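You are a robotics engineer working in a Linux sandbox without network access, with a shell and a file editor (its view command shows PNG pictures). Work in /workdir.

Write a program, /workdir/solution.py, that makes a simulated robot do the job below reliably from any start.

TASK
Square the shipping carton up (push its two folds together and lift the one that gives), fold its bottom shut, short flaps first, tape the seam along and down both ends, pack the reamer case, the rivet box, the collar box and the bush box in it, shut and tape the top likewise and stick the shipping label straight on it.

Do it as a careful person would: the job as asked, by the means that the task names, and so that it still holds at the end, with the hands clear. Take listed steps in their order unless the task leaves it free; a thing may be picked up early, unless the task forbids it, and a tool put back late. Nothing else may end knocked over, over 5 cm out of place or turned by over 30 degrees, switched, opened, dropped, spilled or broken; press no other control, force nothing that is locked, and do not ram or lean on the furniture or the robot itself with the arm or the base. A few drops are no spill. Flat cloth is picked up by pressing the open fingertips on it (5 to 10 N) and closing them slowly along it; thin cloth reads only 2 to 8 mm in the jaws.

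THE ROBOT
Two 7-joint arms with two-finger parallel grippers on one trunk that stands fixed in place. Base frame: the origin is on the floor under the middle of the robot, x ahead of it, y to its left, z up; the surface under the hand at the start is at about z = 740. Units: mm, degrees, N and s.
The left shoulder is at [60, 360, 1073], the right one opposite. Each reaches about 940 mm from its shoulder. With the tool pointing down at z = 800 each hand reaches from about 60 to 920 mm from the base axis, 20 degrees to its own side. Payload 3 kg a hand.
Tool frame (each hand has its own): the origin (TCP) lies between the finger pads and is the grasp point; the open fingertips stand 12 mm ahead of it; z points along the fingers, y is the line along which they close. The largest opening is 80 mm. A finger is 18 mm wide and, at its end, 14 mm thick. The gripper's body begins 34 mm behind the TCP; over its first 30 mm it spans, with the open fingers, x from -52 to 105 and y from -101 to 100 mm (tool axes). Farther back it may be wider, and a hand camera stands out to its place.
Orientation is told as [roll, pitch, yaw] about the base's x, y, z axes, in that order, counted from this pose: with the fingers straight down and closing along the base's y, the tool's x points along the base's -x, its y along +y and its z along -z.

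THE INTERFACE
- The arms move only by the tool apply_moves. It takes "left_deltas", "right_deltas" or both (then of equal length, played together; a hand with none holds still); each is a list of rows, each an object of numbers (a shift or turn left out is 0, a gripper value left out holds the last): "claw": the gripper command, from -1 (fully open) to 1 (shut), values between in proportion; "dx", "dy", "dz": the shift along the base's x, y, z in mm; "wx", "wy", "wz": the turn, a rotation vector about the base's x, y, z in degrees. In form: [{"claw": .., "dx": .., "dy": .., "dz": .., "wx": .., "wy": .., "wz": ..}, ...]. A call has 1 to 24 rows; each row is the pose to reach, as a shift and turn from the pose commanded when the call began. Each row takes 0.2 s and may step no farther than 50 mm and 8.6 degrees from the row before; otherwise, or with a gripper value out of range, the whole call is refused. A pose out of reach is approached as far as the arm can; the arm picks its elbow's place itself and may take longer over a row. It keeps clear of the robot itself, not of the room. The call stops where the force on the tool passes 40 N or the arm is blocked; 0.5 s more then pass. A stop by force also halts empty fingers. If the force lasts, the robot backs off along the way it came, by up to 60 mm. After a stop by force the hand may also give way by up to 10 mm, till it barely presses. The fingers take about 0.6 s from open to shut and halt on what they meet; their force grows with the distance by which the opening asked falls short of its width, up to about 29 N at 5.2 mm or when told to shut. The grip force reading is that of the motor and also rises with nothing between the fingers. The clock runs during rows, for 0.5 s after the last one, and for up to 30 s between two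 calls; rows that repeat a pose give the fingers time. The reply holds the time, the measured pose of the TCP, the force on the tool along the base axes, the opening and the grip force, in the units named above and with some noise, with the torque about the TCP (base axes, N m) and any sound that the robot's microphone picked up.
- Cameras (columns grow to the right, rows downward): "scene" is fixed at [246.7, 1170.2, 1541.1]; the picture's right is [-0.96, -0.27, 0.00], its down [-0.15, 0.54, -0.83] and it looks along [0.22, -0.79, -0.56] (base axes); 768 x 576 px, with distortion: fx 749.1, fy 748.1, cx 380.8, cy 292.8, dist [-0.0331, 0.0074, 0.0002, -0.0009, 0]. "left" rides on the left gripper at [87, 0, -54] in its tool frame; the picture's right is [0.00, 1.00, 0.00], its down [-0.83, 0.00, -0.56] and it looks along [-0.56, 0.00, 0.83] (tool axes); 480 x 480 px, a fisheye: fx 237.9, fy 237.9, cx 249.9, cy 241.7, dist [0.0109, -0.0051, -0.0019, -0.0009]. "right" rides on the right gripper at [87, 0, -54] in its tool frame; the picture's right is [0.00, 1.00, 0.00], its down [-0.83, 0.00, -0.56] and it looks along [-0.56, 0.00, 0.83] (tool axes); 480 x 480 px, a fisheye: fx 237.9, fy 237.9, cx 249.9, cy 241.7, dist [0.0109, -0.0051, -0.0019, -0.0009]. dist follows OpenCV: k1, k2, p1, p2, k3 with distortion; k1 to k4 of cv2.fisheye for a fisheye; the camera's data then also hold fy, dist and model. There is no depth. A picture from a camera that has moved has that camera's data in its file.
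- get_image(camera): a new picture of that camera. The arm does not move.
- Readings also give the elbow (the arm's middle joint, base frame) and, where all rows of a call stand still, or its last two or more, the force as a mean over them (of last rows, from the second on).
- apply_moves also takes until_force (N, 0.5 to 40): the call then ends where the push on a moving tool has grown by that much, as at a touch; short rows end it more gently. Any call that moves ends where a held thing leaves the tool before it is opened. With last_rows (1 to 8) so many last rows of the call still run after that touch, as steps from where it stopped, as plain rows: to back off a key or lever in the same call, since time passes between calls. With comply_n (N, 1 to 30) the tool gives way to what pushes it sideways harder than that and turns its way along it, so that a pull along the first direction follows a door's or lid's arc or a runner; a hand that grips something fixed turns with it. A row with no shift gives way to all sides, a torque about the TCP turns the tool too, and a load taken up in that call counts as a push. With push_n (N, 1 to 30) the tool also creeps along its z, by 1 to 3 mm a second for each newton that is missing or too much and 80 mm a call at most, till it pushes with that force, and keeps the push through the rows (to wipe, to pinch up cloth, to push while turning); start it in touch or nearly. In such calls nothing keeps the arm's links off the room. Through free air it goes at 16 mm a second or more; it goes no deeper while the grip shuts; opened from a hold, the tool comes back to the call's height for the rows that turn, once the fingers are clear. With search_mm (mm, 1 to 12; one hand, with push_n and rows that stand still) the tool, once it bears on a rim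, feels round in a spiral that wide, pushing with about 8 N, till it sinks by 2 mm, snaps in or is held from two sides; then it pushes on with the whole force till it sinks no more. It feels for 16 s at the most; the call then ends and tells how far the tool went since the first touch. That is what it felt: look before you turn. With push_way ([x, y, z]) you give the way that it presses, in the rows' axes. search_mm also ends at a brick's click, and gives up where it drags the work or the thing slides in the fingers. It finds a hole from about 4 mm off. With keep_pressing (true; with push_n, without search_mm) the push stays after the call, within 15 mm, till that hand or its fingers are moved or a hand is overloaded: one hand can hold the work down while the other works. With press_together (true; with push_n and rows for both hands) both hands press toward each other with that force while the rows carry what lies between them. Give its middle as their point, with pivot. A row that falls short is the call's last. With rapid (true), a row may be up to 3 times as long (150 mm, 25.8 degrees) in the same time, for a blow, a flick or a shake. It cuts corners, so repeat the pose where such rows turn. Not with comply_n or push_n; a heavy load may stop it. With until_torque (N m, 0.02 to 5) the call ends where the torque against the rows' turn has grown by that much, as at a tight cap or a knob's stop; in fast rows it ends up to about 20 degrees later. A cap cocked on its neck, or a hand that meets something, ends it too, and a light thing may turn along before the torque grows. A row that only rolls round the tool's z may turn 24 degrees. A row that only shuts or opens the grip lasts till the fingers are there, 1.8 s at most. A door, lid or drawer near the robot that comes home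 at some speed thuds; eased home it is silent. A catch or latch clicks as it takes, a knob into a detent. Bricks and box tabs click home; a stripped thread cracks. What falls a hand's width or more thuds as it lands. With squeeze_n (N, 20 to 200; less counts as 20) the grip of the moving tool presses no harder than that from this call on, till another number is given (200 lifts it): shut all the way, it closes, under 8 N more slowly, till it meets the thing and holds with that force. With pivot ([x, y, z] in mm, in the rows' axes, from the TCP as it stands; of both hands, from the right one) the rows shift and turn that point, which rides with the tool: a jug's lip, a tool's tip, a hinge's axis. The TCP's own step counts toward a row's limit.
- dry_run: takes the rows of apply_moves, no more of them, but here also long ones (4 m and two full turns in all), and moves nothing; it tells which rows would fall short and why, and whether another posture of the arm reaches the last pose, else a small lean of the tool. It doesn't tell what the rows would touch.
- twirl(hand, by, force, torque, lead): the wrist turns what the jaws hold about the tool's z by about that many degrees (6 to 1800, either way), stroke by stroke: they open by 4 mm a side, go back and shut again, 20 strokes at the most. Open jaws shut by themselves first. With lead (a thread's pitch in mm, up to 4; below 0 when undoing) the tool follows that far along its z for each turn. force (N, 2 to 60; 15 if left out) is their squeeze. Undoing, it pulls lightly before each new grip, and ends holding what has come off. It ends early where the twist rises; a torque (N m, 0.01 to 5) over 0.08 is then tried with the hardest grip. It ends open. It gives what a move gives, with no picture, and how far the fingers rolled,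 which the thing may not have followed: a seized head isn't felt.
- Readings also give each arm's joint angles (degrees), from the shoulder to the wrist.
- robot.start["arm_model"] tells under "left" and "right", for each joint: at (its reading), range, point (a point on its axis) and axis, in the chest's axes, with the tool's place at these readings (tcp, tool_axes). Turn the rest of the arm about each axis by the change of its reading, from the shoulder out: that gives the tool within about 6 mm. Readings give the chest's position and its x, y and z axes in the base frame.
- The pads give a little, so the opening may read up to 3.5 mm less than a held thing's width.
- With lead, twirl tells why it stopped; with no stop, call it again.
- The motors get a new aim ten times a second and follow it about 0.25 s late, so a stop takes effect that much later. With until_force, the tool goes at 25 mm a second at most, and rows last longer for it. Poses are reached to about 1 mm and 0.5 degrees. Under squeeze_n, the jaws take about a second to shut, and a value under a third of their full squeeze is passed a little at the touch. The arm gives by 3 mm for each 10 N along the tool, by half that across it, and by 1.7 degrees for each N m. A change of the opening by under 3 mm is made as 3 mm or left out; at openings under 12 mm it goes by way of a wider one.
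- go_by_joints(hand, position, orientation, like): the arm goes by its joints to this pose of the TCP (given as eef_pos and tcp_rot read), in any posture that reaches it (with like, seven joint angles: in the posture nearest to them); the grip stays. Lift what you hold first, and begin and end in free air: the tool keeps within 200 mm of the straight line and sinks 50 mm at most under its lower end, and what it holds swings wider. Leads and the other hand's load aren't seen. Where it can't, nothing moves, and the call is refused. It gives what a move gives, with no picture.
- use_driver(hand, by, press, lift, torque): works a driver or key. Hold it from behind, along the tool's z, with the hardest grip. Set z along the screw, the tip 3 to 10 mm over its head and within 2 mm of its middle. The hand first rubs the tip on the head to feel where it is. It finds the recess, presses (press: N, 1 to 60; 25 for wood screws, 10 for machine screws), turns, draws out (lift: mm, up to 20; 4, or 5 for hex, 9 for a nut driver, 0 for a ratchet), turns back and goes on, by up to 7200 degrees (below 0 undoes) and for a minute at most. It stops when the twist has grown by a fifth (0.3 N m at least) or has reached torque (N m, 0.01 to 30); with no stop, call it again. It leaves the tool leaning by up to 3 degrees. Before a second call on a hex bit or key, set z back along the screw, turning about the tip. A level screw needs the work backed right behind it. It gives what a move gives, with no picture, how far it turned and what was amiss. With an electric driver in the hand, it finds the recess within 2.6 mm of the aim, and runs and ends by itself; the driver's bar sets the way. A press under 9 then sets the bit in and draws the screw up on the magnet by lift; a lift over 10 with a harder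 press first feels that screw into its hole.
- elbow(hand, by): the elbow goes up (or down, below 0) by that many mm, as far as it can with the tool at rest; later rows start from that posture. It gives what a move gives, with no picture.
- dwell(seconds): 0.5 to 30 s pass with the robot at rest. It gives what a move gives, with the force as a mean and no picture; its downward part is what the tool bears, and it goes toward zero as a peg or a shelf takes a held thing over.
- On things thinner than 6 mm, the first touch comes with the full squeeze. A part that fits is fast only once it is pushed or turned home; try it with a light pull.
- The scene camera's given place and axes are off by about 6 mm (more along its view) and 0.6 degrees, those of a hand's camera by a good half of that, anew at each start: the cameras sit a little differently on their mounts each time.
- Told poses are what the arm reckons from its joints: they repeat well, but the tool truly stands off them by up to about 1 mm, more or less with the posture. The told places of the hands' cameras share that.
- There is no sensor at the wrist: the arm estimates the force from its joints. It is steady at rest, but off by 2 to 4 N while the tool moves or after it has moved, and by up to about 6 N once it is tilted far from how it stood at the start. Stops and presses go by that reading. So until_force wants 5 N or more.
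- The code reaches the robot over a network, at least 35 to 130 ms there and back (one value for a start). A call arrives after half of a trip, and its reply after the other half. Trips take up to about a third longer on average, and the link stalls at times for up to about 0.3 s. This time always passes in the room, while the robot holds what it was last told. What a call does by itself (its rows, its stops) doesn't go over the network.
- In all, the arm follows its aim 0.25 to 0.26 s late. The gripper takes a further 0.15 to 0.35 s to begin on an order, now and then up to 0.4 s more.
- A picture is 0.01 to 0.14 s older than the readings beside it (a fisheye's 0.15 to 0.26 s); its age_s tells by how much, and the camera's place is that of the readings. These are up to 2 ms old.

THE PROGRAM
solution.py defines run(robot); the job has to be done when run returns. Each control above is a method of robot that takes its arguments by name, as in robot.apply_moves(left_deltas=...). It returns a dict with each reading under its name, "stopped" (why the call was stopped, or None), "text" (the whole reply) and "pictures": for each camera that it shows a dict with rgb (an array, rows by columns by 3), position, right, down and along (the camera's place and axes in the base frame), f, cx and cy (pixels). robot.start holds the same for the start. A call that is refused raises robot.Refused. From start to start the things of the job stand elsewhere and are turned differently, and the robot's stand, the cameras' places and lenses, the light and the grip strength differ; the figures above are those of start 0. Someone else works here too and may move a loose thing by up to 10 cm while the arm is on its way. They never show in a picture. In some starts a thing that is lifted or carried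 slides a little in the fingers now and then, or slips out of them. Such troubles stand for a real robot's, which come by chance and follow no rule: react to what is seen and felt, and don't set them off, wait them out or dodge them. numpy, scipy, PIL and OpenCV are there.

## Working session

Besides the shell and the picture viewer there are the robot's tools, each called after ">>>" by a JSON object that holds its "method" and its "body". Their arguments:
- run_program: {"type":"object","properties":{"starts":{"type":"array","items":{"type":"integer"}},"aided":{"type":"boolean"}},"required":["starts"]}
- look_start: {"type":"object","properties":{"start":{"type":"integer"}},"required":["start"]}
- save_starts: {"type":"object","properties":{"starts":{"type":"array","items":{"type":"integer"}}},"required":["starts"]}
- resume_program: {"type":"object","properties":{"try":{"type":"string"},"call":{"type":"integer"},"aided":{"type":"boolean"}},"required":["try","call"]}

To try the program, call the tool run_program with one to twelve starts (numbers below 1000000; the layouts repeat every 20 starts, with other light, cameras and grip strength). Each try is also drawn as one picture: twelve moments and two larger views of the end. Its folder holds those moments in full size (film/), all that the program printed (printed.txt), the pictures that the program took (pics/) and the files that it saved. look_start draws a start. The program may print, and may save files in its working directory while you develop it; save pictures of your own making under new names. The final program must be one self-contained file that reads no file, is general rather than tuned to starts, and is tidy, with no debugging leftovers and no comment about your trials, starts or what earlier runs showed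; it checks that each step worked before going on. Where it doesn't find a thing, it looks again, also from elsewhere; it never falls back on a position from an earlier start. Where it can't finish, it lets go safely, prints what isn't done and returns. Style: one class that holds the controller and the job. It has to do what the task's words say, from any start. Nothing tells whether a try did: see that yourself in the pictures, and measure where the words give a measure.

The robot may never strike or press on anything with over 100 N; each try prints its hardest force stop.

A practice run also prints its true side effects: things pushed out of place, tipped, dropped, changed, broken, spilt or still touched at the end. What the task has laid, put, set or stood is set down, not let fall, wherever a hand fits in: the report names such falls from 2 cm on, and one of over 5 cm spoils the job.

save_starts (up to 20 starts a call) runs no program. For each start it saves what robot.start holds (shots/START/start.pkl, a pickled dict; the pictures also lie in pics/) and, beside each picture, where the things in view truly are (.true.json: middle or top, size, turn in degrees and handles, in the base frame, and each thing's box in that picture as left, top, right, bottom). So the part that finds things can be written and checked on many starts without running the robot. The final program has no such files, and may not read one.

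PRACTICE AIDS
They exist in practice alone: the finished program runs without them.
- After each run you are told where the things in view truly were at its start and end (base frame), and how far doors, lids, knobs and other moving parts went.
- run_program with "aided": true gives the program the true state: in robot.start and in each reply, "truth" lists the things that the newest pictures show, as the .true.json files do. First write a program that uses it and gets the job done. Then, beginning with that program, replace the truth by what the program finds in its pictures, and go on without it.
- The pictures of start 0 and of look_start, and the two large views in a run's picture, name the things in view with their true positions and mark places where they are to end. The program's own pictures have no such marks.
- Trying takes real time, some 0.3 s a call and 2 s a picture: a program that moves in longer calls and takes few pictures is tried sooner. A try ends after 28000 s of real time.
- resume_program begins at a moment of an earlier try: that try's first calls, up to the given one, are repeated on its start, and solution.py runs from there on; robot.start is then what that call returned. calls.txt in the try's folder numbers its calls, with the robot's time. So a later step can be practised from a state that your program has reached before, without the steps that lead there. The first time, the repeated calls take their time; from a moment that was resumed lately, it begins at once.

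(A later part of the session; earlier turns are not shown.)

```bash
cd /workdir/src; sed -n 451,900p p4_job.py
```

```text
        require(seen.long_flaps.min() > 25 and seen.short_flaps.min() > 50, "the flaps did not stay folded")

    # ---------------------------------------------------------------- taping

    def gun_pose(self, hold, x, y, z, lean):
        """Tool pose that puts the roller at x, y, z of the carton, the handle leaning toward the robot."""
        along = np.array([sin(lean), 0, -cos(lean)])
        return self.carton @ frame((x, y, z), np.stack([along, np.cross(-Y, along), -Y], 1)) @ hold

    @staticmethod
    def gun_grasp(gun, x, way, height=0.0, lean=0.0):
        return level(*gun[:3, 3], yaw_of(gun)) @ tool((x, 0, height + abs(lean) / 4), -Z, way * X) @ turn(X, lean)

    def gun_room(self, poses):
        return min(self.room(poses, 50, "tape gun"), self.reach("right", poses), 10)

    def search_gun(self):
        """Look all round the carton for a gun that has fallen."""
        views, window = [], np.append(self.table()[:3], self.carton[1, 3] + 170)
        for outlooks in (GUN_OUTLOOKS, OUTLOOKS):
            views += [view for outlook in outlooks for view in self.look_over(*outlook)]
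            gun, fit = locate_tilted_gun(views, window)
            if fit > 0.6:
                break
        require(fit > 0.45, "the tape gun cannot be found")
        self.gun = gun
        self.park("left")

    def hover_gun(self):
        """Follow the gun with the right hand until it is seen where it was expected. True if it lies flat."""
        searched = False
        for _ in range(6):
            before = self.gun
            if before[1, 3] > self.spot[1] - 300:
                self.park("left")
            above = max((self.gun_grasp(before, *grip, height) for height in (190, 270) for grip in ((88, -1), (40, 1))),
                        key=lambda pose: self.gun_room([pose]))
            self.travel(right=above, height=1040, opening=56, hold=1)
            views = self.look("right")
            gun, fit = locate_gun(views, around(before[:, 3], 120))
            label, label_fit = locate_label(views, around(self.label[:, 3], 120))
            self.label = label if label_fit > 0.35 else self.label
            far, angle = apart(before, gun)
            if fit > 0.5 or fit > 0.3 and far < 20 and angle < 12:
                self.gun = gun
                if far < 25:
                    return True
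            elif not searched:
                self.search_gun()
                searched = True
            else:
                return False
            if abs(self.gun[2, 2]) < 0.9:
                return False
        raise Trouble("the tape gun does not stay in one place")

    @staticmethod
    def gun_swing(gun, x, way, top):
        """Tool poses that raise the handle, held at x, by top degrees while the roller stays on the table."""
        return [level(*gun[:3, 3], yaw_of(gun))
                @ shift(236 - (236 - x) * cos(angle), 0, (247 - x) * sin(angle) + 29 * (cos(angle) - 1))
                @ turn(Y, -angle / 3 if top > 60 else angle / 2) @ tool((0, 0, 0), -Z, way * X)
                for angle in range(0, top + 1, 10)]

    def open_place(self, x, way, top):
        """A place with room all round, where the gun can be laid down and taken by any part of its handle."""
        taken = self.fixtures()[3:] + self.footprints(None) + [rectangle(self.carton, -108, 108, -78, 78)]

        def merit(gun):
            edge = rim(rectangle(gun, -100, 250, -85, 85))
            poses = [self.gun_swing(gun, *grip)[index] for grip in ((x, way, top), (-42, -1, 90)) for index in (0, -1)]
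            return min(clearance(edge, taken), self.reach("right", poses) - 30,
                       *(edge[:, :2].min(0) - (self.near_edge, self.gun_home[1, 3] - 150)))

        return max((level(*spot, TABLE + 29, yaw) for spot in itertools.product(range(350, 701, 50), range(-500, -149, 50))
                    for yaw in range(-180, 180, 30)), key=merit)

    def grasp_gun(self, pose, put_down, width=22):
        self.travel(right=shift(0, 0, 60) @ pose, height=950, opening=min(80, width + 28))
        self.move(right=pose, mm=5, hold=1, until_force=10)
        require(self.aim["right"][2, 3] < pose[2, 3] + 6, "the fingers missed the tape gun")
        require(abs(self.grip("right", 0, 4) - width) < 0.14 * width + 25 * abs(pose[2, 1]),
                "the fingers did not close on the tape gun")
        self.load["right"] = "tape gun", put_down

    def gun_lift(self):
        """How far a fallen gun must be lifted to clear all on its way."""
        return 100 if self.gun[1, 3] < self.carton[1, 3] - 150 else self.foot + 135

    def release_gun(self, pose, gun):
        self.move(right=shift(0, 0, -1) @ pose, mm=4, hold=1, until_force=12)
        self.release("right", 34)
        self.move(right=shift(0, 0, 150) @ pose)
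        self.gun = gun

    def shift_gun(self, x, way, top, lean):
        """Carry a fallen gun to its place, or into the open if it cannot be held there as for taping.

        Held far from the roll it pivots in the fingers; hung upright, it can be laid on its other side.
        """
        side = way if top < 90 else -way
        goal = self.gun_home if (x, way) == (GUN_GRIP, -1) else self.open_place(x, side, top)
        up, down = self.gun_swing(self.gun, x, way, top), self.gun_swing(goal, x, side, top)
        height = self.gun_lift()

        def put_down():
            above = shift(0, 0, height) @ down[-1]
            if top:
                self.move(right=frame(above[:3, 3], self.aim["right"][:3, :3]))
            self.travel(right=above, height=0, mm=40, deg=8)
            self.move(right=down[:0:-1] if top else raised(down, 15), mm=25)
            self.release_gun(down[0], goal)

        self.grasp_gun(self.gun_grasp(self.gun, x, way, lean=lean), put_down)
        self.move(right=up[1:] + raised(up[-1:], 30) + raised(up[-1:], height), mm=25)
        put_down()

    def tip_gun(self, pose, way):
        """Carry a gun that stands on the rim of its roll into the open, and tip it on to its side plate."""
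        goal, height = self.open_place(GUN_ROLL[0], way, 0), self.gun_lift()
        down = goal @ shift(GUN_ROLL[0], 0, 30) @ turn(X, 45) @ tool((0, 0, 35), -Z, way * X)

        def put_down():
            self.travel(right=shift(0, 0, height + 30) @ down, height=0, mm=40, deg=8)
            self.move(right=shift(0, 0, 60) @ down, mm=25)
            self.move(right=shift(0, 0, -5) @ down, mm=5, until_force=7)
            self.release("right", 30)
            self.move(right=[self.aim["right"] @ shift(0, 0, -70), shift(0, 0, 170) @ down], mm=10)
            self.gun = goal

        self.grasp_gun(pose, put_down, 54)
        self.move(right=[pose @ shift(0, 0, -40), shift(0, 0, height) @ pose @ shift(0, 0, -40)], mm=25)
        put_down()

    def best_gun_grip(self, gun):
        """The room round the best grip on a fallen gun, and the way to move it with that grip."""
        options = []
        if abs(gun[2, 2]) < 0.6:
            middle = level(*place(gun, GUN_ROLL), math.degrees(math.atan2(-gun[0, 2], gun[1, 2])))
            slope = np.clip(math.degrees(math.atan(-gun[2, 0] / (gun[:3, 0] @ middle[:3, 0]))), -40, 40)
            for way, pitch in itertools.product((-1, 1), (slope, slope - 15, slope + 15)):
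                pose = middle @ turn(Y, pitch) @ tool((0, 0, 35), -Z, way * X)
                room = self.gun_room(descent(pose))
                options.append((min(room, 6) - abs(pitch) / 20, room, functools.partial(self.tip_gun, pose, way)))
        else:
            places = ((-42, 90), (25, 30)) if gun[2, 2] < 0 else ((GUN_GRIP, 0), (25, 30), (-42, 40))
            for (rank, (x, top)), way, lean in itertools.product(enumerate(places), (-1, 1), (0, -8, 8, -16, 16)):
                room = self.gun_room(descent(self.gun_grasp(gun, x, way, lean=lean)))
                options.append((min(room, 6) - rank - abs(lean) / 8, room,
                                functools.partial(self.shift_gun, x, way, top, lean)))
        return max(options, key=lambda option: option[0])[1:]

    def drag_gun(self):
        top = place(self.gun, GUN_ROLL) + np.interp(abs(self.gun[2, 2]), (0.6, 1), (55, 32)) * Z
        others = [self.fixtures()[3], rectangle(self.leaflet, 10, 200, -215, 215), rectangle(self.carton, -80, 80, -50, 50)]
        step, poses = self.plan_drag("right", "tape gun", top, place(self.gun, GUN_OUTLINE), others,
                                     lambda step: self.best_gun_grip(step @ self.gun)[0])
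        self.travel(right=shift(0, 0, 100) @ poses[-1], height=1040, opening=20)
        self.drag("right", "tape gun", poses, 20)
        self.gun = step @ self.gun

    def stow_gun(self):
        """See that the gun lies in its place. If it has fallen, fetch it; if it is upside down, hang it over."""
        for count in range(9):
            flat = self.hover_gun()
            far, angle = apart(self.gun, self.gun_home)
            if flat and far < 30 and angle < 15:
                self.gun_home = None
                return
            room, fetch = self.best_gun_grip(self.gun)
            if (flat or abs(self.gun[2, 2]) < 0.6) and room > (0 if count < 4 else -10):
                fetch()
            else:
                self.drag_gun()
        raise Trouble("the tape gun could not be put back")

    def beside_carton(self, height, hold=GUN_HOLD):
        """Tool pose that holds the gun upright beside the carton, its roller at a height over the table."""
        return self.gun_pose(hold, 0, -160, 11 + height - self.foot, 10)

    def gun_way(self, gun, x):
        """Tool poses that swing the gun, held at x, from lying to beside the carton, low over all below."""
        held = tool((x, 0, 0), -Z, -X)
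        lying, upright = gun @ held, self.beside_carton(0) @ shift(GUN_GRIP - x, 0, 0)
        shape = np.concatenate([rim(GUN_OUTLINE + height * Z, 4) for height in (-29, 29)])
        way = [shift(0, 0, 14) @ lying]
        for share in np.linspace(0, 1, 18):
            pose = frame(blend(lying, upright, share ** 2)[:3, 3], blend(lying, upright, share)[:3, :3])
            points = place(pose @ np.linalg.inv(held), shape)
            off_feeder = (np.abs(place(np.linalg.inv(self.label), points)[:, :2] - (15, 0)) - (72, 61)).max(1)
            floor = TABLE + 14 + 78 * ramp(-off_feeder, -30, -10)
            way.append(shift(0, 0, (floor - points[:, 2]).max()) @ pose)
        return way

    def gun_grip(self):
        return held_at(*self.look("right"), self.pose("right"))

    def return_gun(self):
        """Swing the gun back into its place, or into the open if it has slid in the fingers."""
        x, _ = self.gun_grip()
        goal = self.gun_home if x == GUN_GRIP else self.open_place(x, -1, 0)
        way = self.gun_way(goal, x)
        at_carton = self.aim["right"][1, 3] > way[-1][1, 3] + 40
        self.travel(right=way[-1], height=at_carton * (way[-1][2, 3] + self.foot + 110))
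        self.move(right=way[::-1], mm=45, deg=8.4)
        self.release_gun(shift(0, 0, -14) @ way[0], goal)

    def gun_droop(self, lying):
        """How the gun has pivoted in the fingers, given how far its handle was from the camera as it lay."""
        x, distance = self.gun_grip()
        require(x == GUN_GRIP, "the tape gun has slid in the fingers")
        return turn(Y, math.degrees((distance - lying) / CAMERA[0, 3]))

    def feel_roller(self, hold):
        """Touch the table with the roller, which tells how much farther than reckoned it stands out."""
        self.move(right=self.beside_carton(9, hold), hold=2)
        free = self.force("right")[2]
        require(self.move(right=self.beside_carton(-12, hold), mm=1, until_force=6), "the tape gun has slipped")
        self.call("dwell", seconds=0.5)
        return self.pose("right")[2, 3] - self.beside_carton(0, hold)[2, 3] + 0.05 * (self.force("right")[2] - free)

    def run_tape(self, lying):
        """Up the far wall, along the seam, down the near wall, and tilt the gun to cut."""
        droop = self.gun_droop(lying)
        hold = shift(-self.feel_roller(GUN_HOLD @ droop), 0, 0) @ GUN_HOLD

        def gun(x, z, lean, y=0.0):
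            return self.gun_pose(hold @ droop, x, y, z, lean)

        def on_both_flaps(height):
            return self.carton @ leaning(-X, 10, (-72, 0, height))

        def on_left_flap(height, y=55):
            return self.carton @ leaning(Y, 50, (0, y, height))

        self.move(left=[on_both_flaps(170), on_both_flaps(110)], opening=60)
        self.move(left=on_both_flaps(58), mm=10)
        self.move(left=on_both_flaps(47), mm=2, hold=1)
        self.move(right=[gun(30, 40 - self.foot, 10, -160), gun(136, 6, 6, -130), gun(132, 6, 6)], hold=1)
        droop = self.gun_droop(lying)
        self.move(right=gun(103, 6, 6), mm=4, hold=2)
        self.move(right=gun(103, 46, 6), mm=4)
        self.move(right=[gun(106, 54, 6), gun(108, 60, 6), gun(106, 61.5, 8)], mm=3)
        self.move(right=gun(62, 61, 10), mm=7)
        self.move(left=[on_both_flaps(90), on_left_flap(110, 70), on_left_flap(70)])
        self.move(left=on_left_flap(45), opening=80, mm=5, hold=1)
        self.move(right=[gun(0, 58.5, 25), gun(-60, 56.5, 38), gun(-104, 56, 42)], mm=10)
        self.move(right=[gun(-112, 66, 48), gun(-118, 64, 58), gun(-122, 58, 70), gun(-122, 44, 80)], mm=5, deg=6)
        self.move(right=gun(-113, 44, 80), mm=2, hold=2)
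        self.move(right=gun(-113, 0, 80), mm=4, hold=1)
        self.move(right=[gun(-119, 0, 70), gun(-118, 0, 55)], deg=6)
        self.sounds = ""
        for lean in (46, 39, 32):
            if "snap" not in self.sounds:
                self.move(right=gun(-117, 0, lean), deg=4, hold=1)
        self.move(right=[gun(-150, 0, 40), gun(-150, 110, 25)], mm=25)
        self.raise_elbow("right")
        self.move(left=[on_left_flap(90), on_left_flap(170, 160)],
                  right=[gun(-100, 120, 15, -40), gun(-20, 105, 10, -160)])
        self.raise_elbow("right")

    def is_taped(self):
        seen = self.find_carton(CLOSED)
        return seen.long_flaps.min() > 62 and taped_share(seen.views, self.carton) > 0.6

    def tape(self):
        if self.gun_home is not None:
            if self.is_taped():
                return
            self.stand_by(yaw=50)
            self.stow_gun()
            self.find_carton(FOLDED)
        self.put_right()
        self.stand_by(yaw=50)
        require(self.hover_gun(), "the tape gun does not lie flat")
        self.gun_home = self.gun
        self.grasp_gun(self.gun_grasp(self.gun, GUN_GRIP, -1), self.return_gun)
        _, lying = self.gun_grip()
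        self.move(right=self.gun_way(self.gun, GUN_GRIP), mm=45, deg=8.4)
        self.run_tape(lying)
        self.return_gun()
        require(self.is_taped(), "the tape does not run along the seam and down both ends")

    # ---------------------------------------------------------------- packing

    def pack(self, name):
        """Lower a box into the carton, the hand's body between the short flaps or over the long ones."""
        _, point, camera, pitch = PACKED[name]
        over = self.carton @ tool((*point[:2], 165), -Z, camera) @ turn(Y, pitch)
        self.park("right")
        if name in self.tumbled:
            self.travel(left=over, opening=80, hold=1)
            if seen_inside(*self.look("left"), self.carton, name) > 200:
                del self.boxes[name]
                return
            self.find_box(name, self.look_over(*OUTLOOKS[1]), self.table())
        for _ in range(5):
            grasp = self.hover(name, True)
            if grasp:
                break
            self.set_aside(name)
        require(grasp, f"there is no room to grasp the {name}")
        self.pick(name, grasp)
        pose = shift(0, 0, point[2] - 165 + self.sizes[name][2] - BOXES[name][2]) @ over
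        self.travel(left=over, height=over[2, 3])
        self.move(left=shift(0, 0, -55) @ over, mm=20)
        self.move(left=pose, mm=5, hold=1, until_force=12)
        require(self.aim["left"][2, 3] < pose[2, 3] + 12, f"the {name} does not go into the carton")
        self.release("left", 8)
        self.tumbled.add(name)
        self.move(left=over, mm=20, hold=1)
        pose, _, _, fit = locate_carton(self.look("left"), self.carton, -self.foot, SPREAD, 15)
        if fit < 0.3 or apart(pose, self.carton)[0] > 3 or len(self.boxes) == 1:
            self.find_carton(SPREAD)
        del self.boxes[name]

    # ---------------------------------------------------------------- labelling

    @staticmethod
    def at_edge(origin, pitch, x, z):
        """Tool that points along x of a frame and down by pitch, one finger over the other."""
        along = np.array([cos(pitch), 0, -sin(pitch)])
        return origin @ tool(np.array([x, 0, z]) - 12 * along, along, -Y)

    def take_label(self):
        """Pinch the end of the label that stands out from the feeder and peel it off."""
        def at(x, z):
            return self.at_edge(self.label, 57, x, z)

        for _ in range(5):
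            before = self.label
            self.travel(right=self.label @ tool((-30, 0, 140), -Z, -X), opening=40, hold=1)
            self.find_label(self.look("right"), around(before[:, 3], 120))
            if apart(before, self.label)[0] < 25:
                break
        self.go_by_joints("right", at(-55, 130), ELBOW_OUT)
        self.move(right=at(-55, 3), mm=20)
        self.move(right=at(-31, 3), mm=4, until_force=10)
        self.move(right=at(-32, 18), mm=3, hold=1)
        self.grip("right", 0, 4)
        self.move(right=[at(-30, 35), at(-15, 75), at(-10, 130)], mm=6, hold=1)
        _, still_there = locate_label(self.look("right"), around(self.label[:, 3], 20))
        require(still_there < 0.3, "the label stayed on its feeder")

    def label_place(self):
        return self.carton @ shift(0, 36.5, 52)

    def lay_label(self):
        """Let the label's free end stick first, then draw it out straight and lay it down."""
        def at(pitch, x, z):
            return self.at_edge(self.label_place(), pitch, x - 4, z)

        self.travel(right=at(35, -20, 110), height=980, hold=2)
        self.move(right=[at(35, -17, 70), at(38, -27, 50), at(45, -35, 28), at(50, -36, 19)], mm=4, hold=2)
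        self.grip("right", 8, 3)
        self.move(right=at(50, -60, 32), mm=3)
        self.move(right=at(50, -110, 100), mm=15)

    def press_label(self):
        def at(x, z):
            return self.label_place() @ tool((x, 0, 12 + z), -Z, -X)

        self.travel(right=at(38, 60), height=930, opening=20)
        for x in (38, 0, -40):
            self.move(right=at(x, 15))
            self.move(right=at(x, -8), mm=3, until_force=7)
            self.move(right=at(x, 15))
        self.move(right=at(0, 130), opening=80, hold=1)
        seen, fit = locate_label(self.look("right"), around(self.carton[:, 3], 80), 106, 0)
        require(fit > 0.35 and abs(wrap(yaw_of(seen) - yaw_of(self.carton), 180)) < 6,
                "the label does not lie straight on the carton")

    def stick_label(self):
        self.stand_by(yaw=50)
        self.take_label()
        self.lay_label()
        self.press_label()

    # ---------------------------------------------------------------- the job

    def lower(self, hand):
        """Lower what a hand holds until it touches down, wherever that is."""
        self.one(hand, shift(0, 0, TABLE + 15 - self.aim[hand][2, 3]) @ self.aim[hand], mm=5, until_force=8)

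    def let_go(self):
        """After a mishap: put down what is still held, open the hands and draw them clear."""
        self.call("dwell", seconds=0.5)
        for hand, (name, put_down) in list(self.load.items()):
            for way_down in (put_down, put_down, functools.partial(self.lower, hand)):
                with contextlib.suppress(Trouble, self.robot.Refused):
                    if hand in self.load and self.opening(hand) > 10:
                        self.raise_elbow(hand)
                        self.one(hand, shift(0, 0, max(0, 1000 - self.aim[hand][2, 3])) @ self.aim[hand], mm=20)
                        way_down()
            if self.load.pop(hand, None):
                self.tumbled.add(name)
        for hand in HANDS:
            with contextlib.suppress(Trouble, self.robot.Refused):
                self.grip(hand, min(80, self.opening(hand) + 20))
                self.one(hand, self.aim[hand] @ shift(0, 0, -50 * (self.aim[hand][2, 3] < 1020)), mm=15)
        for hand in HANDS:
            with contextlib.suppress(Trouble, self.robot.Refused):
                self.travel(**{hand: self.aside(hand, 50)}, height=1040)
            with contextlib.suppress(Trouble, self.robot.Refused):
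                if self.aim[hand][2, 3] > 850:
                    self.go_by_joints(hand, self.aside(hand, 50), ELBOW_UP)

    def attempt(self, step, tries=6):
        """Run a step; after a mishap let go, see how the carton stands and try again."""
        before = self.carton, self.foot, self.flaps
        for count in range(1, tries + 1):
            try:
                if count > 1:
                    self.carton, self.foot, self.flaps = before
                    if self.foot:
                        self.find_carton(self.flaps)
                return step()
            except (Trouble, self.robot.Refused) as trouble:
                print(f"Trouble: {trouble}")
                self.let_go()
                if count == tries:
                    raise

    def work(self, first=0):
        plan = [
            ("square the carton up", [self.survey, self.square]),
            ("fold the bottom shut", [self.stand_up, self.swing_round, self.spread, self.fold]),
            ("tape the bottom", [self.tape, self.stow_gun]),
            ("turn the carton over", [self.lay_down, self.set_upright, self.spread]),
            *((f"pack the {name}", [functools.partial(self.pack, name)]) for name in PACKED),
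            ("shut the top", [self.fold]),
            ("tape the top", [self.tape, self.stow_gun]),
            ("stick the label on", [self.stick_label, self.stand_by]),
        ]
        for index, (_, steps) in list(enumerate(plan))[first:]:
            try:
                for step in steps:
                    self.attempt(step)
            except (Trouble, self.robot.Refused):
                print("Not done: " + "; ".join(task for task, _ in plan[index:]))
                return
        print("The carton is packed, taped and labelled.")
```

```bash
cd /workdir/src; cat p3_vision.py aid.py final.py t.py r.py mk
```

```text
    # ---------------------------------------------------------------- looking

    def look(self, *hands):
        views = []
        for hand in hands:
            view = make_view(self.call("get_image", camera=hand)["pictures"][hand], self.opening(hand))
            if hand not in self.wood:
                self.wood[hand] = wood_colour(view)
            view.hand, view.pose = hand, view.told @ self.mount[hand]
            view.colours -= self.wood[hand]
            view.kinds = classify(view.colours)
            views.append(view)
        return views

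    def look_over(self, x, y, z, tilt, yaw, opening=80):
        """Views of both hands from poses that mirror each other."""
        self.travel(*(eye((x, y * SIDE[hand], z), tilt, yaw * SIDE[hand]) for hand in HANDS),
                    height=980 if self.foot is None else 1040, opening=opening, hold=1)
        return self.look(*HANDS)

    def seek(self, name, locate, good, views, window, wide=None):
        """What locate finds in the views; unless it fits well, search the table from other places too."""
        best = locate(views, window)
        for outlook in OUTLOOKS:
            if best[1] < good:
                other = locate(self.look_over(*outlook), self.table() if wide is None else wide)
                best = max(best, other, key=lambda found: found[1])
        require(best[1] > 0.7 * good, f"the {name} cannot be found")
        return best[0]

    def table(self):
        return np.array([self.near_edge, self.leaflet[0, 3] + 130, -650, self.left_edge])

    def survey(self):
        """Look the table over from three sides, true up the cameras and find everything."""
        views = self.look_over(470, 230, 1200, 15, 0, 0)
        views += self.look_over(520, 170, 1050, 25, 40) + self.look_over(520, 310, 1050, 25, -100)
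        self.mount = true_mounts(views)
        for view in views:
            view.pose = view.told @ self.mount[view.hand]
        self.leaflet = self.seek("leaflet", locate_leaflet, 0.3, views, (600, 900, -150, 200), (500, 1000, -400, 400))
        self.near_edge, self.left_edge = table_edges(views, self.leaflet)
        self.find_flat(views, (self.near_edge + 100, 750, -300, 350), 0.35)
        self.gun = self.seek("tape gun", locate_gun, 0.45, views, (self.near_edge + 20, 650, -620, -150))
        self.find_label(views, (520, 900, -560, -120), 0.26)
        for name in BOXES:
            self.find_box(name, views, self.table() + (0, -100, 350, 0), 0.28)
        self.choose_spot()

    def find_flat(self, views, window, good=0.4):
        self.carton = self.seek("flat carton", locate_flat, good, views, window)

    def find_label(self, views, window, good=0.3):
        self.label = self.seek("label", locate_label, good, views, window)

    def sight_box(self, name, views, window):
        """Pose and size of a box, which lies flat unless it has tumbled on to a side or an end, and the fit."""
        taken = self.footprints(name) + self.fixtures()
        taken += [rectangle(self.carton, -108, 108, -78, 78)] if self.foot else []
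        options = []
        for order in ((0, 1, 2), (0, 2, 1), (1, 2, 0))[:3 if name in self.tumbled else 1]:
            size = tuple(BOXES[name][axis] for axis in order)
            pose, fit = locate_box(views, name, window, size, taken)
            options.append((fit + 0.1 * (not options), (pose, size), fit))
        return max(options, key=lambda option: option[0])[1:]

    def find_box(self, name, views, window=None, good=0.35):
        window = around(self.boxes[name][:, 3], 120) if window is None else window
        self.boxes[name], self.sizes[name] = self.seek(name, functools.partial(self.sight_box, name), good, views, window)

    def check_neighbours(self, name, views):
        """Note where the boxes near one are now, as far as the views show them well."""
        for other, box in self.boxes.items():
            if other != name and apart(box, self.boxes[name])[0] < 220:
                found, fit = self.sight_box(other, views, around(box[:, 3], 110))
                if fit > 0.5:
                    self.boxes[other], self.sizes[other] = found

    def find_carton(self, flaps):
        """Look at the squared carton from two corners, and from the sides if it is not as expected.

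        Returns the views, with the flap angles and the shear that they show.
        """
        hands, views = [hand for hand in HANDS if hand not in self.load], []
        for x, y, tilt, yaw in ((195, 195, 52, -135), (0, 280, 45, -90)):
            self.travel(**{hand: eye(self.carton[:3, 3] + (x * SIDE[hand], y * SIDE[hand], 225), tilt,
                                     yaw + 180 * (hand == "right")) for hand in hands}, height=1030, hold=1)
            views += self.look(*hands)
            pose, angles, shear, fit = locate_carton(views, self.carton, -self.foot, flaps)
            if len(views) > 1 and fit > 0.3 and np.abs(angles - flaps).max() < 25:
                break
        for x, y, yaw in itertools.product((0, -150), (120, -120), (-25, 25)):
            if fit < 0.3:
                guess = frame(self.carton[:3, 3] + (x, y, 0), rot(Z, yaw) @ self.carton[:3, :3])
                pose, angles, shear, fit = max((pose, angles, shear, fit), locate_carton(views, guess, -self.foot, flaps),
                                               key=lambda found: found[3])
        require(fit > 0.27, "the carton cannot be found")
        self.carton, self.flaps = pose, flaps
        return SimpleNamespace(views=views, long_flaps=angles[:2], short_flaps=angles[2:], shear=shear)

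import time
np.set_printoptions(precision=1,suppress=True,linewidth=200)
class Dev(Packer):
    TRUTH=True
    def __init__(s,robot):
        s.f=open('log.txt','a'); s.n=0; s.T={}; s.note(robot.start); super().__init__(robot)
    def log(s,*a): print(*a,file=s.f,flush=True)
    def note(s,o):
        if o.get('truth'): s.fresh={t['name'].replace('shipping carton ',''):t for t in o['truth']}; s.T.update(s.fresh)
    def call(s,name,**kw):
        import sys
        o=super().call(name,**kw); s.n+=1; s.note(o); s.last=o
        f=sys._getframe(1)
        while f.f_code.co_name in('call','play','move','one','both','grip','travel','look','pic','release','carry'): f=f.f_back
        if 'left_eef_pos' in o and name!='get_image':
            hs=[h for h in HANDS if h+'_deltas' in kw or kw.get('hand')==h] or HANDS
            s.log(f"#{s.n} t={o['time_s']} {f.f_code.co_name}",*[f"{h[0].upper()} {np.round(o[h+'_eef_pos']).astype(int)} {np.round(o[h+'_tcp_rot']).astype(int)} F{np.round(o[h+'_ft_force']).astype(int)} M{o[h+'_torque']} o{o[h+'_opening']:.0f}{'g%.0f'%o[h+'_grip_force'] if o[h+'_grip_force']>5 else ''} Q{np.round(o[h+'_joint angles']).astype(int)}" for h in hs],o['stopped'] or '',
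              *[f'{k}: {v}' for k,v in o.items() if not any(k.startswith(p) for p in('left_','right_','chest','time_s','stopped','text','truth','pictures','right joints','left joints'))])
        return o
    def pic(s,c='scene'):
        o=s.call('get_image',camera=c); out=[]
        for t in o.get('truth') or []:
            n=t['name']
            if n=='shipping carton': out.insert(0,f"carton {t['centre']} yaw {t['yaw']} tilt {t['tilt']}")
            elif n=='shipping label' and t['centre'][2]!=815: out.insert(0,f"LABEL {t['centre']} yaw {t['yaw']} tilt {t['tilt']} z {t['foot_top_z']}")
            elif 'now' in t: out.append(''.join(w[0] for w in n.split()[2:]).replace('bbf','Bb').replace('btf','Bt').replace('bw','Bw')+f"={t['now']:.1f}")
        s.log(f'#{s.n} PIC',c,' '.join(sorted(out))); return o
    def tf(s,n,dz=0,dyaw=0,key='centre'):
        t=s.T[n]; p=t[key] if key=='centre' else t[key][0]
        return level(p[0],p[1],p[2]+dz,t['yaw']+dyaw)
    def restore(s):
        import pickle,base64; s.slant=0; s.__dict__.update(pickle.loads(base64.b64decode(STATE)))
    def save(s):
        import pickle
        pickle.dump({k:v for k,v in s.__dict__.items() if k in('mount','wood','boxes','sizes','gun','gun_home','label','carton','flaps','spot','slant','near_edge','left_edge','leaflet','tumbled','foot')},open(f'state_{s.n:04}.pkl','wb'))
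    def look(s,*hands):
        import pickle,sys
        V=[]
        for h in hands:
            v,=super().look(h); V.append(v); tag=getattr(s,'tag',None) or sys._getframe(1).f_code.co_name
            pickle.dump(dict(hand=h,tag=tag,picture=s.last['pictures'][h],truth=s.last.get('truth'),opening=s.opening(h),tool=s.pose(h),mount=s.mount[h],wood=s.wood[h],carton=s.carton,boxes=dict(s.boxes),gun=s.gun,label=s.label,n=s.n),open(f'v_{s.n:03}_{tag}_{h}.pkl','wb'))
        return V
    def snap(s,tag,*hands):
        s.tag=tag; s.look(*hands); s.tag=None
    def err(s,F,n,key='centre',d=0,per=360):
        r=f"{n} {F[:3,3]} {yaw_of(F):.1f} fit {s.fits}"
        if n in getattr(s,'fresh',{}):
            t=s.fresh[n]; p=t[key] if key=='centre' else t[key][0]; r+=f" err {F[:2,3]-p[:2]} {wrap(yaw_of(F)-t.get('yaw',0)-d,per):.1f} tilt {t.get('tilt')}"
        s.log('    SEEN',r)
    def seek(s,name,locate,*a):
        s.fits=[]
        def l(*b):
            r=locate(*b); s.fits.append(round(float(r[1]),2)); return r
        try: return super().seek(name,l,*a)
        except Trouble: s.log('    NOT FOUND',name,s.fits); raise
    def find_box(s,name,*a,**k): super().find_box(name,*a,**k); s.err(s.boxes[name],name,per=180)
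    def check_neighbours(s,name,v):
        b=dict(s.boxes); super().check_neighbours(name,v)
        for n in b:
            if b[n] is not s.boxes[n]: s.fits=f'nb moved {apart(b[n],s.boxes[n])[0]:.0f}'; s.err(s.boxes[n],n,per=180)
    def hover_gun(s):
        r=super().hover_gun(); s.fits=(GF[:],r); GF.clear(); s.err(s.gun,'red tape gun','handles'); return r
    def search_gun(s):
        try: super().search_gun()
        finally: s.fits=('SEARCH',GF[:],s.gun[:3,2].round(2).tolist()); GF.clear(); s.err(s.gun,'red tape gun','handles')
    def find_label(s,*a): super().find_label(*a); s.err(s.label,'shipping label',d=90)
    def find_flat(s,*a): super().find_flat(*a); s.err(s.carton,'shipping carton')
    def survey(s):
        super().survey(); s.log('    SURVEY spot',s.spot,'slant',round(s.slant),'edges',s.near_edge,s.left_edge,'leaflet',s.leaflet[:2,3])
    def find_carton(s,flaps):
        before=s.carton; s.fresh={}; s.T={k:v for k,v in s.T.items() if 'wall' not in k and 'flap' not in k and k!='shipping carton'}
        try: r=super().find_carton(flaps)
        finally: s.log('    CARTON',*[f"{p[:2,3]} yaw {math.degrees(math.atan2(-p[0,1],p[1,1])):.1f} moved {apart(p,before)[0]:.0f} flaps {fl.astype(int)} shear {sh:.0f} fit {fit:.2f};" for p,fl,sh,fit in LAST],s.truth_carton(LAST[-1][0]) if LAST else ''); LAST.clear()
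        if flaps==CLOSED: s.log('    TAPE',taped_share(r.views,s.carton))
        return r
    def truth_carton(s,p):
        T=s.T; r=''
        for a,b in (('shipping carton','back wall'),('left wall','right wall')):
            if a in T and b in T: r=f"err {p[:2,3]-(np.array(T[a]['centre'][:2])+T[b]['centre'][:2])/2}"; break
        return r+' '+' '.join(sorted(''.join(w[0] for w in n.split()).replace('bbf','Bb').replace('btf','Bt').replace('bw','Bw')+f"={t['now']:.0f}" for n,t in T.items() if 'now' in t and ('flap' in n or n=='left wall')))
    def gun_droop(s,l):
        r=super().gun_droop(l); t=s.T.get('red tape gun'); tr=None
        if t:
            inv=np.linalg.inv(s.pose('right')); h=place(inv,t['handles'][0]); c=place(inv,t['centre']); tr=np.degrees(np.arctan2(c[2]-h[2],h[0]-c[0])).round(1)
        s.log('    DROOP %.1f'%-gap(np.eye(4),r)[1][1],'true',tr); return r
    def release_gun(s,*a):
        s.pic('scene'); super().release_gun(*a)
    def drop_at(s,where):
        s.stand_by(yaw=50); s.hover_gun(); s.gun_home=s.gun
        s.grasp_gun(s.gun_grasp(s.gun,GUN_GRIP,-1),s.return_gun); way=s.gun_way(s.gun,GUN_GRIP)
        g=lambda x,z,l,y=0:s.gun_pose(GUN_HOLD,x,y,z,l)
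        there=[g(30,40-s.foot,10,-160),g(136,6,6,-130),g(132,6,6)]; back=[g(-20,105,10,-160),g(-100,120,15,-40),g(-150,110,25)]
        path=way[:where] if isinstance(where,int) else way+(there if where[0]=='t' else back)[:int(where[1])]
        s.move(right=path,mm=45,deg=8.4); s.release('right',58); s.call('dwell',seconds=2); s.pic('scene'); s.pic('right')
        s.log('DROPPED',where,s.T.get('red tape gun')); s.let_go()
    def drops(s,*W):
        for w in W:
            try: s.drop_at(w)
            except Trouble as e: s.log('EARLY',e); s.let_go()
            s.attempt(s.stow_gun,3); s.find_carton(s.flaps); s.log('RECOVERED',w)
    def drop_views(s,w):
        s.drop_at(w); s.tag='drop'
        for o in OUTLOOKS: s.look_over(*o)
        s.stand_by()
        for p in ((380,-120,1180,15,40),(620,-80,1180,15,90),(400,-330,1080,35,60),(600,-330,1080,35,110)):
            s.travel(right=eye(p[:3],*p[3:]),height=1040,hold=1); s.look('right')
        s.stand_by(yaw=50); s.pic('scene')
    def recover(s):
        s.gun_home=s.gun
        try: s.find_carton(s.flaps)
        except Trouble as e: s.log('EARLY',e)
        s.stand_by(yaw=50); s.attempt(s.stow_gun,3); s.find_carton(s.flaps); s.put_right(); s.log('RECOVERED'); s.pic('scene')
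    WATCH=False
    def move(s,left=None,right=None,**k):
        import sys; r=super().move(left,right,**k)
        if s.WATCH and left is not None and sys._getframe(1).f_code.co_name=='run_tape':
            s.call('get_image',camera='scene'); T=s.fresh; s.log('    WATCH',*[f"{n} {T[n]['centre'][:2]}" for n in T if n in('shipping carton','left wall','right wall','back wall')],T.get('shipping carton',{}).get('yaw'))
        return r
    def let_go(s):
        import sys; s.log('MISHAP',sys.exc_info()[1]); s.save(); s.pic('scene'); s.snap('mishap',*HANDS); super().let_go()
    def attempt(s,step,*a):
        s.log('STEP',getattr(step,'__name__',None) or step.args,f'#{s.n}'); s.save(); return super().attempt(step,*a)
LAST=[]; GF=[]
def noting(f):
    def g(*a):
        r=f(*a); GF.append(round(float(r[1]),2)); return r
    return g
locate_gun,locate_tilted_gun=noting(locate_gun),noting(locate_tilted_gun)
_locate_carton=locate_carton
def locate_carton(*a):
    r=_locate_carton(*a); LAST.append(r); return r
def dev(job):
    def run(robot):
        s=Dev(robot)
        try: job(s)
        except Trouble as e:
            s.log('TROUBLE',e,s.now['text'][:0]); s.pic('scene'); s.pic('left'); s.pic('right')
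        except Exception:
            import traceback; s.log(traceback.format_exc())
    return run


def run(robot):
    Packer(robot).work()
@dev
def run(s):
    s.WATCH=True; s.work(); s.pic('scene')
STATE=b'gASVrwgAAAAAAAB9lCiMBW1vdW50lH2UKIwEbGVmdJSMFm51bXB5Ll9jb3JlLm11bHRpYXJyYXmUjAxfcmVjb25zdHJ1Y3SUk5SMBW51bXB5lIwHbmRhcnJheZSTlEsAhZRDAWKUh5RSlChLAUsESwSGlGgHjAVkdHlwZZSTlIwCZjiUiYiHlFKUKEsDjAE8lE5OTkr/////Sv////9LAHSUYolDgAnd707z/+8/1LGpOAuBYz9XgAVm9sdkPwJl2LdcEd6/7qzB44h0Y79DNEtJ9P/vP0FgpjAIRGO/sWDEkJeNBUC5gYHgrNNkvxnFeSReN2M/NZjlc/P/7z8FB9YIk2ThvwAAAAAAAAAAAAAAAAAAAAAAAAAAAAAAAAAAAAAAAPA/lHSUYowFcmlnaHSUaAZoCUsAhZRoC4eUUpQoSwFLBEsEhpRoE4lDgCZEMetv/+8/WlzeujZ1aT+0IPFqtyWHPy+ofYjHhdc/JMWmB8KXab8QtmGX8//vP00sI4Pgl1c/aXSZ1+Ixvj82mL3OVSOHv5d0UzWQK1i/ARIZ33f/7z8lnrULZO4QwAAAAAAAAAAAAAAAAAAAAAAAAAAAAAAAAAAAAAAAAPA/lHSUYnWMBHdvb2SUfZQoaANoBmgJSwCFlGgLh5RSlChLAUsDhZRoEIwCZjSUiYiHlFKUKEsDaBROTk5K/////0r/////SwB0lGKJQwxe+4c+klCePsx/mUCUdJRiaBhoBmgJSwCFlGgLh5RSlChLAUsDhZRoJ4lDDEL/jD6mnJY+2ZaXQJR0lGJ1jAVib3hlc5R9lCiMCXJpdmV0IGJveJRoBmgJSwCFlGgLh5RSlChLAUsESwSGlGgTiUOAQo1TuPhVyD/hN0JFlGrvvwAAAAAAAAAAMzMzMzMjeEDhN0JFlGrvP0KNU7j4Vcg/AAAAAAAAAADrUbgehetxQAAAAAAAAAAAAAAAAAAAAAAAAAAAAADwPwAAAAAAQIhAAAAAAAAAAAAAAAAAAAAAAAAAAAAAAAAAAAAAAAAA8D+UdJRijApjb2xsYXIgYm94lGgGaAlLAIWUaAuHlFKUKEsBSwRLBIaUaBOJQ4B4CU8rff/vP2mgLTw74IY/AAAAAAAAAAA9CtejcNWFQGmgLTw74Ia/eAlPK33/7z8AAAAAAAAAAB05vyvbDH1AAAAAAAAAAAAAAAAAAAAAAAAAAAAAAPA/AAAAAABAiEAAAAAAAAAAAAAAAAAAAAAAAAAAAAAAAAAAAAAAAADwP5R0lGKMCGJ1c2ggYm94lGgGaAlLAIWUaAuHlFKUKEsBSwRLBIaUaBOJQ4AAAAAAAADwPwAAAAAAAAAAAAAAAAAAAABdj8L1KByCQAAAAAAAAAAAAAAAAAAA8D8AAAAAAAAAAOoFjPin6XxAAAAAAAAAAAAAAAAAAAAAAAAAAAAAAPA/AAAAAAAwiEAAAAAAAAAAAAAAAAAAAAAAAAAAAAAAAAAAAAAAAADwP5R0lGKMC3JlYW1lciBjYXNllGgGaAlLAIWUaAuHlFKUKEsBSwRLBIaUaBOJQ4AAAAAAAADwPwAAAAAAAAAAAAAAAAAAAABI4XoUrtd7QAAAAAAAAAAAAAAAAAAA8D8AAAAAAAAAAFBs8l4O8HxAAAAAAAAAAAAAAAAAAAAAAAAAAAAAAPA/AAAAAADgh0AAAAAAAAAAAAAAAAAAAAAAAAAAAAAAAAAAAAAAAADwP5R0lGJ1jAVzaXplc5R9lChoM0tVSzdLJIeUaDpLRksySySHlGhBSzxLLUsih5RoSEt9SyhLGIeUdYwDZ3VulGgGaAlLAIWUaAuHlFKUKEsBSwRLBIaUaBOJQ4Brrpq/oPvvP9Ek2kWyuaC/AAAAAAAAAAAfhetRuO5zQNEk2kWyuaA/a66av6D77z8AAAAAAAAAAKOSOgFNlHvAAAAAAAAAAAAAAAAAAAAAAP///////+8/AAAAAAAIiEAAAAAAAAAAAAAAAAAAAAAAAAAAAAAAAAAAAAAAAADwP5R0lGKMCGd1bl9ob21llE6MBWxhYmVslGgGaAlLAIWUaAuHlFKUKEsBSwRLBIaUaBOJQ4AAAAAAAADwPwAAAAAAAAAAAAAAAAAAAAApXI/C9aiDQAAAAAAAAAAAAAAAAAAA8D8AAAAAAAAAAEjhehSu13TAAAAAAAAAAAAA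AAAAAAAAAAAAAAAAAPA/AAAAAAB4iUAAAAAAAAAAAAAAAAAAAAAAAAAAAAAAAAAAAAAAAADwP5R0lGKMBmNhcnRvbpRoBmgJSwCFlGgLh5RSlChLAUsESwSGlGgTiUOA1eyL+o397z/c8oq4vwSZPwAAAAAAAAAAhetRuB4tgEDc8oq4vwSZv9bsi/qN/e8/AAAAAAAAAACWENvY7RRKQAAAAAAAAAAAAAAAAAAAAAAAAAAAAADwPwAAAAAAEItAAAAAAAAAAAAAAAAAAAAAAAAAAAAAAAAAAAAAAAAA8D+UdJRijAVmbGFwc5QoSzBLMEtVS1V0lIwEc3BvdJRoBmgJSwCFlGgLh5RSlChLAUsChZRoE4lDEAAAAAAAaIBAwGxqm+M9R0CUdJRijAVzbGFudJRoBIwGc2NhbGFylJOUaBNDCAAAAAAAAAAAlIaUUpSMCW5lYXJfZWRnZZRodmgTQwgAAAAAAIBqQJSGlFKUjAlsZWZ0X2VkZ2WUaHZoE0MIAAAAAABAgECUhpRSlIwHbGVhZmxldJRoBmgJSwCFlGgLh5RSlChLAUsESwSGlGgTiUOAAAAAAAAA8D8AAAAAAAAAAAAAAAAAAAAAuB6F61GIhUAAAAAAAAAAAAAAAAAAAPA/AAAAAAAAAACUGARWDi0xQAAAAAAAAAAAAAAAAAAAAAAAAAAAAADwPwAAAAAAIIdAAAAAAAAAAAAAAAAAAAAAAAAAAAAAAAAAAAAAAAAA8D+UdJRijAd0dW1ibGVklI+UjARmb290lEt+dS4='
@dev
def run(s):
    s.restore(); s.n=121
    s.recover()
#!/bin/bash
cd /workdir/src; cat p[1-4]*.py aid.py ${1:-t.py} > ../solution.py; python3 -m py_compile ../solution.py
```

```bash
cd /workdir; cat lg ctx; ./lg 070_start23 210 | tail -30; cat dev/ed.py dev/fuzz.py
```

```text
#!/bin/bash
d=$(ls -d /workdir/runs/${1}* | tail -1); sed 's/M\[[^]]*\]//g; s/Q\[[^]]*\]//g; s/  */ /g; s/\[ /[/g' $d/log.txt | cut -c1-${2:-230}
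#!/bin/bash
# ctx RUN before after width : lines round each MISHAP
./lg $1 ${4:-190} | grep -v "let_go\| PIC " | grep -B${2:-4} -A${3:-3} "^MISHAP\|^TROUBLE\|Traceback"
#174 t=454.1 hover_gun R [662 56 1090] [0 0 171] F[0 1 0] o56 
#176 t=458.9 look_over L [650 166 1100] [0 19 -90] F[-1 1 -1] o80 R [650 -165 1100] [0 19 90] F[-1 1 0] o80 
#179 t=461.6 look_over L [430 189 1101] [0 19 -40] F[-1 0 1] o80 R [429 -188 1100] [0 19 40] F[0 0 0] o80 
#182 t=464.4 look_over L [534 230 1121] [0 19 0] F[0 1 1] o80 R [535 -230 1121] [0 19 0] F[0 0 0] o80 
#185 t=471.1 park L [420 540 1100] [0 0 0] F[-1 0 0] o80 
 SEEN red tape gun [492.8 -83. 772.4] -65.9 fit ('SEARCH', [0.41, 2.04], [-0.02, -0.03, 1.0]) err [4.8 10. ] -0.9 tilt 0
#186 t=472.6 park L [420 540 1100] [0 0 0] F[-2 0 0] o80 
#187 t=476.4 hover_gun R [528 -164 962] [0 0 -66] F[0 0 2] o56 
 SEEN red tape gun [487.9 -89.4 769. ] -64.0 fit ([0.73], True) err [-0.1 3.6] 1.0 tilt 0
#189 t=479.4 grasp_gun R [511 -137 829] [0 0 -64] F[-1 1 1] o50 
#190 t=482.6 grasp_gun R [511 -137 769] [0 0 -64] F[0 1 2] o50 
#191 t=484.6 grasp_gun R [511 -137 769] [0 0 -64] F[-1 0 1] o22g35 
#192 t=487.7 shift_gun R [511 -137 1030] [0 0 -64] F[0 0 -4] o22g35 
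#193 t=490.7 put_down R [371 -439 1030] [0 0 2] F[0 0 -4] o22g35 
#194 t=494.5 put_down R [372 -440 784] [0 0 2] F[0 0 -3] o22g34 
#195 PIC scene Bt=1.0 Bw=92.0 carton [345.0, 131.0, 866.0] yaw -172.0 tilt 90
#196 t=496.3 release_gun R [372 -439 769] [0 0 2] F[-1 0 -4] o22g35 
#197 t=498.7 release_gun R [372 -440 768] [0 0 2] F[0 1 0] o56 
#198 t=500.9 release_gun R [372 -440 919] [0 0 2] F[0 0 0] o56 
#199 t=503.1 hover_gun R [407 -439 959] [0 0 2] F[-2 0 1] o56 
 SEEN red tape gun [321. -439.8 769. ] 2.4 fit ([0.73], True) err [-1. 1.2] 0.4 tilt 0
#201 t=508.9 find_carton L [480 183 1067] [0 -18 -135] F[-2 0 -1] o80 R [230 -67 1066] [0 -18 45] F[1 0 1] o56 
 CARTON [354.8 58. ] yaw 9.0 moved 0 flaps [52 50 84 88] shear 2 fit 0.45; err [1.3 3. ] Bb=50 fbf=52 lbf=88 ltf=1 lw=88 rbf=88 rtf=0
#204 t=513.7 stand_by L [480 387 1061] [0 0 -90] F[0 0 0] o52 R [480 -294 1060] [0 0 90] F[0 0 0] o52 
#205 t=516.2 go_by_joints R [480 -294 1060] [0 0 90] F[0 1 1] o52 
#206 t=519.4 tip_over L [339 199 956] [0 -44 -81] F[1 2 0] o52 R [377 -78 954] [0 -45 99] F[2 -4 1] o52 left hand out of reach, approached as far as the arm can: row 7 (row 7: joint 4 at its end (1 is at the sh
TROUBLE a pose is out of reach 
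#207 PIC scene Bb=50.4 Bt=1.0 Bw=92.0 carton [345.0, 131.0, 866.0] yaw -172.0 tilt 90 fbf=51.7 ftf=1.0 lbf=88.5 lw=88.0 rbf=88.5 rw=88.0
#208 PIC left Bb=50.4 Bt=1.0 Bw=92.0 carton [345.0, 131.0, 866.0] yaw -172.0 tilt 90 fbf=51.7 ftf=1.0 lbf=88.5 lw=88.0 rbf=88.5 rw=88.0
#209 PIC right Bb=50.4 Bt=1.0 Bw=92.0 carton [345.0, 131.0, 866.0] yaw -172.0 tilt 90 fbf=51.7 ftf=1.0 lbf=88.5 lw=88.0 rbf=88.5 rw=88.0
import os
os.chdir('/workdir/src')
def sub(f,a,b):
    s=open(f).read(); assert s.count(a)==1,(f,a,s.count(a)); open(f,'w').write(s.replace(a,b))
def cut(f,a,b,new):
    s=open(f).read(); i=s.index(a); j=s.index(b,i) if b else len(s); open(f,'w').write(s[:i]+new+s[j:])
H,S,M,V,P,A='p1_head.py','p1_see.py','p2_motion.py','p3_vision.py','p4_job.py','aid.py'
"""fake robot with random faults; reports exceptions and lines never run"""
import sys,glob,pickle,random,traceback,io,contextlib as cl,copy,numpy as np
src=''.join(open(f).read() for f in sorted(glob.glob('/workdir/src/p[1-4]*.py'))); G={}
open('/tmp/sol.py','w').write(src); code=compile(src,'/tmp/sol.py','exec'); exec(code,G); globals().update({k:v for k,v in G.items() if not k.startswith('__')})
D=pickle.load(open('/workdir/dev/scenes.pkl','rb')); hit=set()
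mon=sys.monitoring; mon.use_tool_id(1,'c')
def line(c,n):
    if c.co_filename=='/tmp/sol.py': hit.add(n)
    return mon.DISABLE
mon.register_callback(1,mon.events.LINE,line); mon.set_events(1,mon.events.LINE)
class Refused(Exception): pass
class Robot:
    Refused=Refused
    def __init__(s,p):
        s.p=p; s.T={'left':frame((412,342,1057),DOWN),'right':frame((588,13,1084),DOWN)}; s.o={h:80. for h in HANDS}; s.n=0; s.start=s.reply(); s.f=0
    def reply(s,stopped=None):
        s.n+=1; r=dict(stopped=stopped,text='',heard=random.choice(['','snap']),pictures={h:None for h in HANDS})
        for h in HANDS:
            r.update({h+'_eef_pos':s.T[h][:3,3].tolist(),h+'_tcp_rot':Rotation.from_matrix(s.T[h][:3,:3]@DOWN).as_euler('xyz',degrees=True).tolist(),h+'_opening':s.o[h],h+'_grip_force':0,h+'_torque':[0,0,0],
              h+'_ft_force':[0,(s.n%3)*9*SIDE[h]*(1 if random.random()<.9 else -1) if 0 else 0,0],h+'_joint angles':[0,0,random.choice([0,50]),0,0,0,0],h+'_elbow':[0,0,random.choice([1300,1380])]})
        if getattr(s,'pinch',0): r['left_ft_force']=[0,9,0]; r['right_ft_force']=[0,-9,0]
        return r
    def apply_moves(s,until_force=None,**k):
        f=sys._getframe(1); names=[]
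        while f: names.append(f.f_code.co_name); L=f.f_locals if f.f_code.co_name in('pick','tip_over') else locals().get('L'); f=f.f_back
        s.pinch='tip_over' in names and 'free' in L and random.random()>s.p
        import json; json.dumps(k)
        for h in HANDS:
            rows=k.get(h+'_deltas')
            if not rows: continue
            assert 1<=len(rows)<=24; last=np.zeros(6)
            for r in rows:
                v=np.array([r[a] for a in('dx','dy','dz','wx','wy','wz')]); assert np.isfinite(v).all()
                assert np.linalg.norm(v[:3]-last[:3])<=50.001 and apart(frame(axes=rot(last[3:],1)),frame(axes=rot(v[3:],1)))[1]<=8.601,(names,v,last); last=v; assert -1<=r.get('claw',0)<=1
            s.T[h]=frame(s.T[h][:3,3]+v[:3],rot(v[3:],1)@s.T[h][:3,:3])
            if 'claw' in r:
                s.o[h]=40*(1-r['claw'])
                if s.o[h]==0 and random.random()>s.p: s.o[h]=L['grasp'].span if 'pick' in names else 22 if 'grasp_gun' in names else 0
        if random.random()<s.p/12:
            if random.random()<.5: s.o={h:0 for h in HANDS}
            return s.reply('stopped in row 1: the held thing left the tool; x')
        if until_force and (any(n in names for n in('feel_roller','drag','lower'))!=(random.random()<s.p/2)): return s.reply('the force changed by as much as was asked; x')
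        return s.reply()
    def get_image(s,camera): return s.reply()
    def dwell(s,seconds): return s.reply()
    def elbow(s,hand,by): float(by); return s.reply()
    def go_by_joints(s,hand,position,orientation,like):
        if random.random()<s.p: raise Refused('no')
        s.T[hand]=frame(position,Rotation.from_euler('xyz',orientation,degrees=True).as_matrix()@DOWN); return s.reply()
def trial(k,p):
    d=copy.deepcopy(D[k]); R=Robot(p); s=Packer(R); bad=lambda q=1:random.random()<p*q
    jog=lambda T,q=1:level(*(T[:2,3]+np.random.uniform(-70,70,2)),T[2,3],yaw_of(T)+random.uniform(-30,30)) if bad(q) else T
    G['make_view']=lambda *a:SimpleNamespace(told=np.eye(4),colours=np.zeros(3)); G['wood_colour']=lambda v:0; G['classify']=lambda c:0
    G['true_mounts']=lambda v:{h:np.eye(4) for h in HANDS}; G['table_edges']=lambda *a:(d['near_edge'],d['left_edge'])
    fit=lambda:0.1 if bad() else .8
    G['locate_leaflet']=lambda *a:(d['leaflet'],fit()); G['locate_flat']=lambda *a:(jog(d['carton'] if s.carton is None else s.carton),fit())
    def box(v,name,w,size,taken):
        T=jog(s.boxes.get(name,d['boxes'][name]),.5); return level(*T[:2,3],TABLE+size[2],yaw_of(T)),fit()*(1 if size==BOXES[name] else random.uniform(0,1.5))
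    def gun(*a):
        T=d['gun'] if s.gun is None else s.gun
        if 'tape gun' in s.tumbled and bad(3): T=level(random.uniform(350,650),random.uniform(-450,-150),769,random.uniform(-180,180))@turn(X,random.choice([0,180]))
        return jog(T,.5),fit()
    def label(v,w,h=75,f=.3):
        if h!=75: return s.carton,fit()
        return (d['label'],fit()) if w[1]-w[0]>50 else (d['label'],.9-fit())
    G.update(locate_box=box,locate_gun=gun,locate_label=label,held_at=lambda *a:(random.choice([20,-30]) if bad() else GUN_GRIP,40+random.random()),taped_share=lambda *a:1-bad(),seen_inside=lambda *a:400*bad(3),
      locate_carton=lambda v,g,foot,e,*a:(g@shift(30,0,0) if bad() else g,np.array(e,float)+40*bad(.5),0.,fit()))
    out=io.StringIO()
    with cl.redirect_stdout(out): s.work()
    return R.n,out.getvalue().splitlines()
if __name__=='__main__':
    n=int(sys.argv[1]); seen=set(); done=0
    for i in range(n):
        random.seed(i); np.random.seed(i)
        try: c,o=trial(i%20,0 if i==0 else random.choice([.03,.08,.15])); done+=o[-1].startswith('The carton'); i or print(c,o); seen|={l for l in o if 'Error' in l}
        except Exception:
            t=traceback.format_exc()
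            if t[-120:] not in seen: seen.add(t[-120:]); print(i,t[-900:])
    print('done',done,'of',n,[x for x in seen if x.startswith('Trouble')])
    def lines(c):
        yield from(l for _,_,l in c.co_lines() if l and l!=c.co_firstlineno)
        for k in c.co_consts:
            if hasattr(k,'co_lines'): yield from lines(k)
    L=src.split('\n'); a=next(i for i,l in enumerate(L) if l.startswith('class Packer'))
    cls=next(k for k in code.co_consts if getattr(k,'co_name','')=='Packer')
    for l in sorted({l for k in cls.co_consts if hasattr(k,'co_lines') for l in lines(k)}-hit): print('not run',l,L[l-1].strip()[:90])
```

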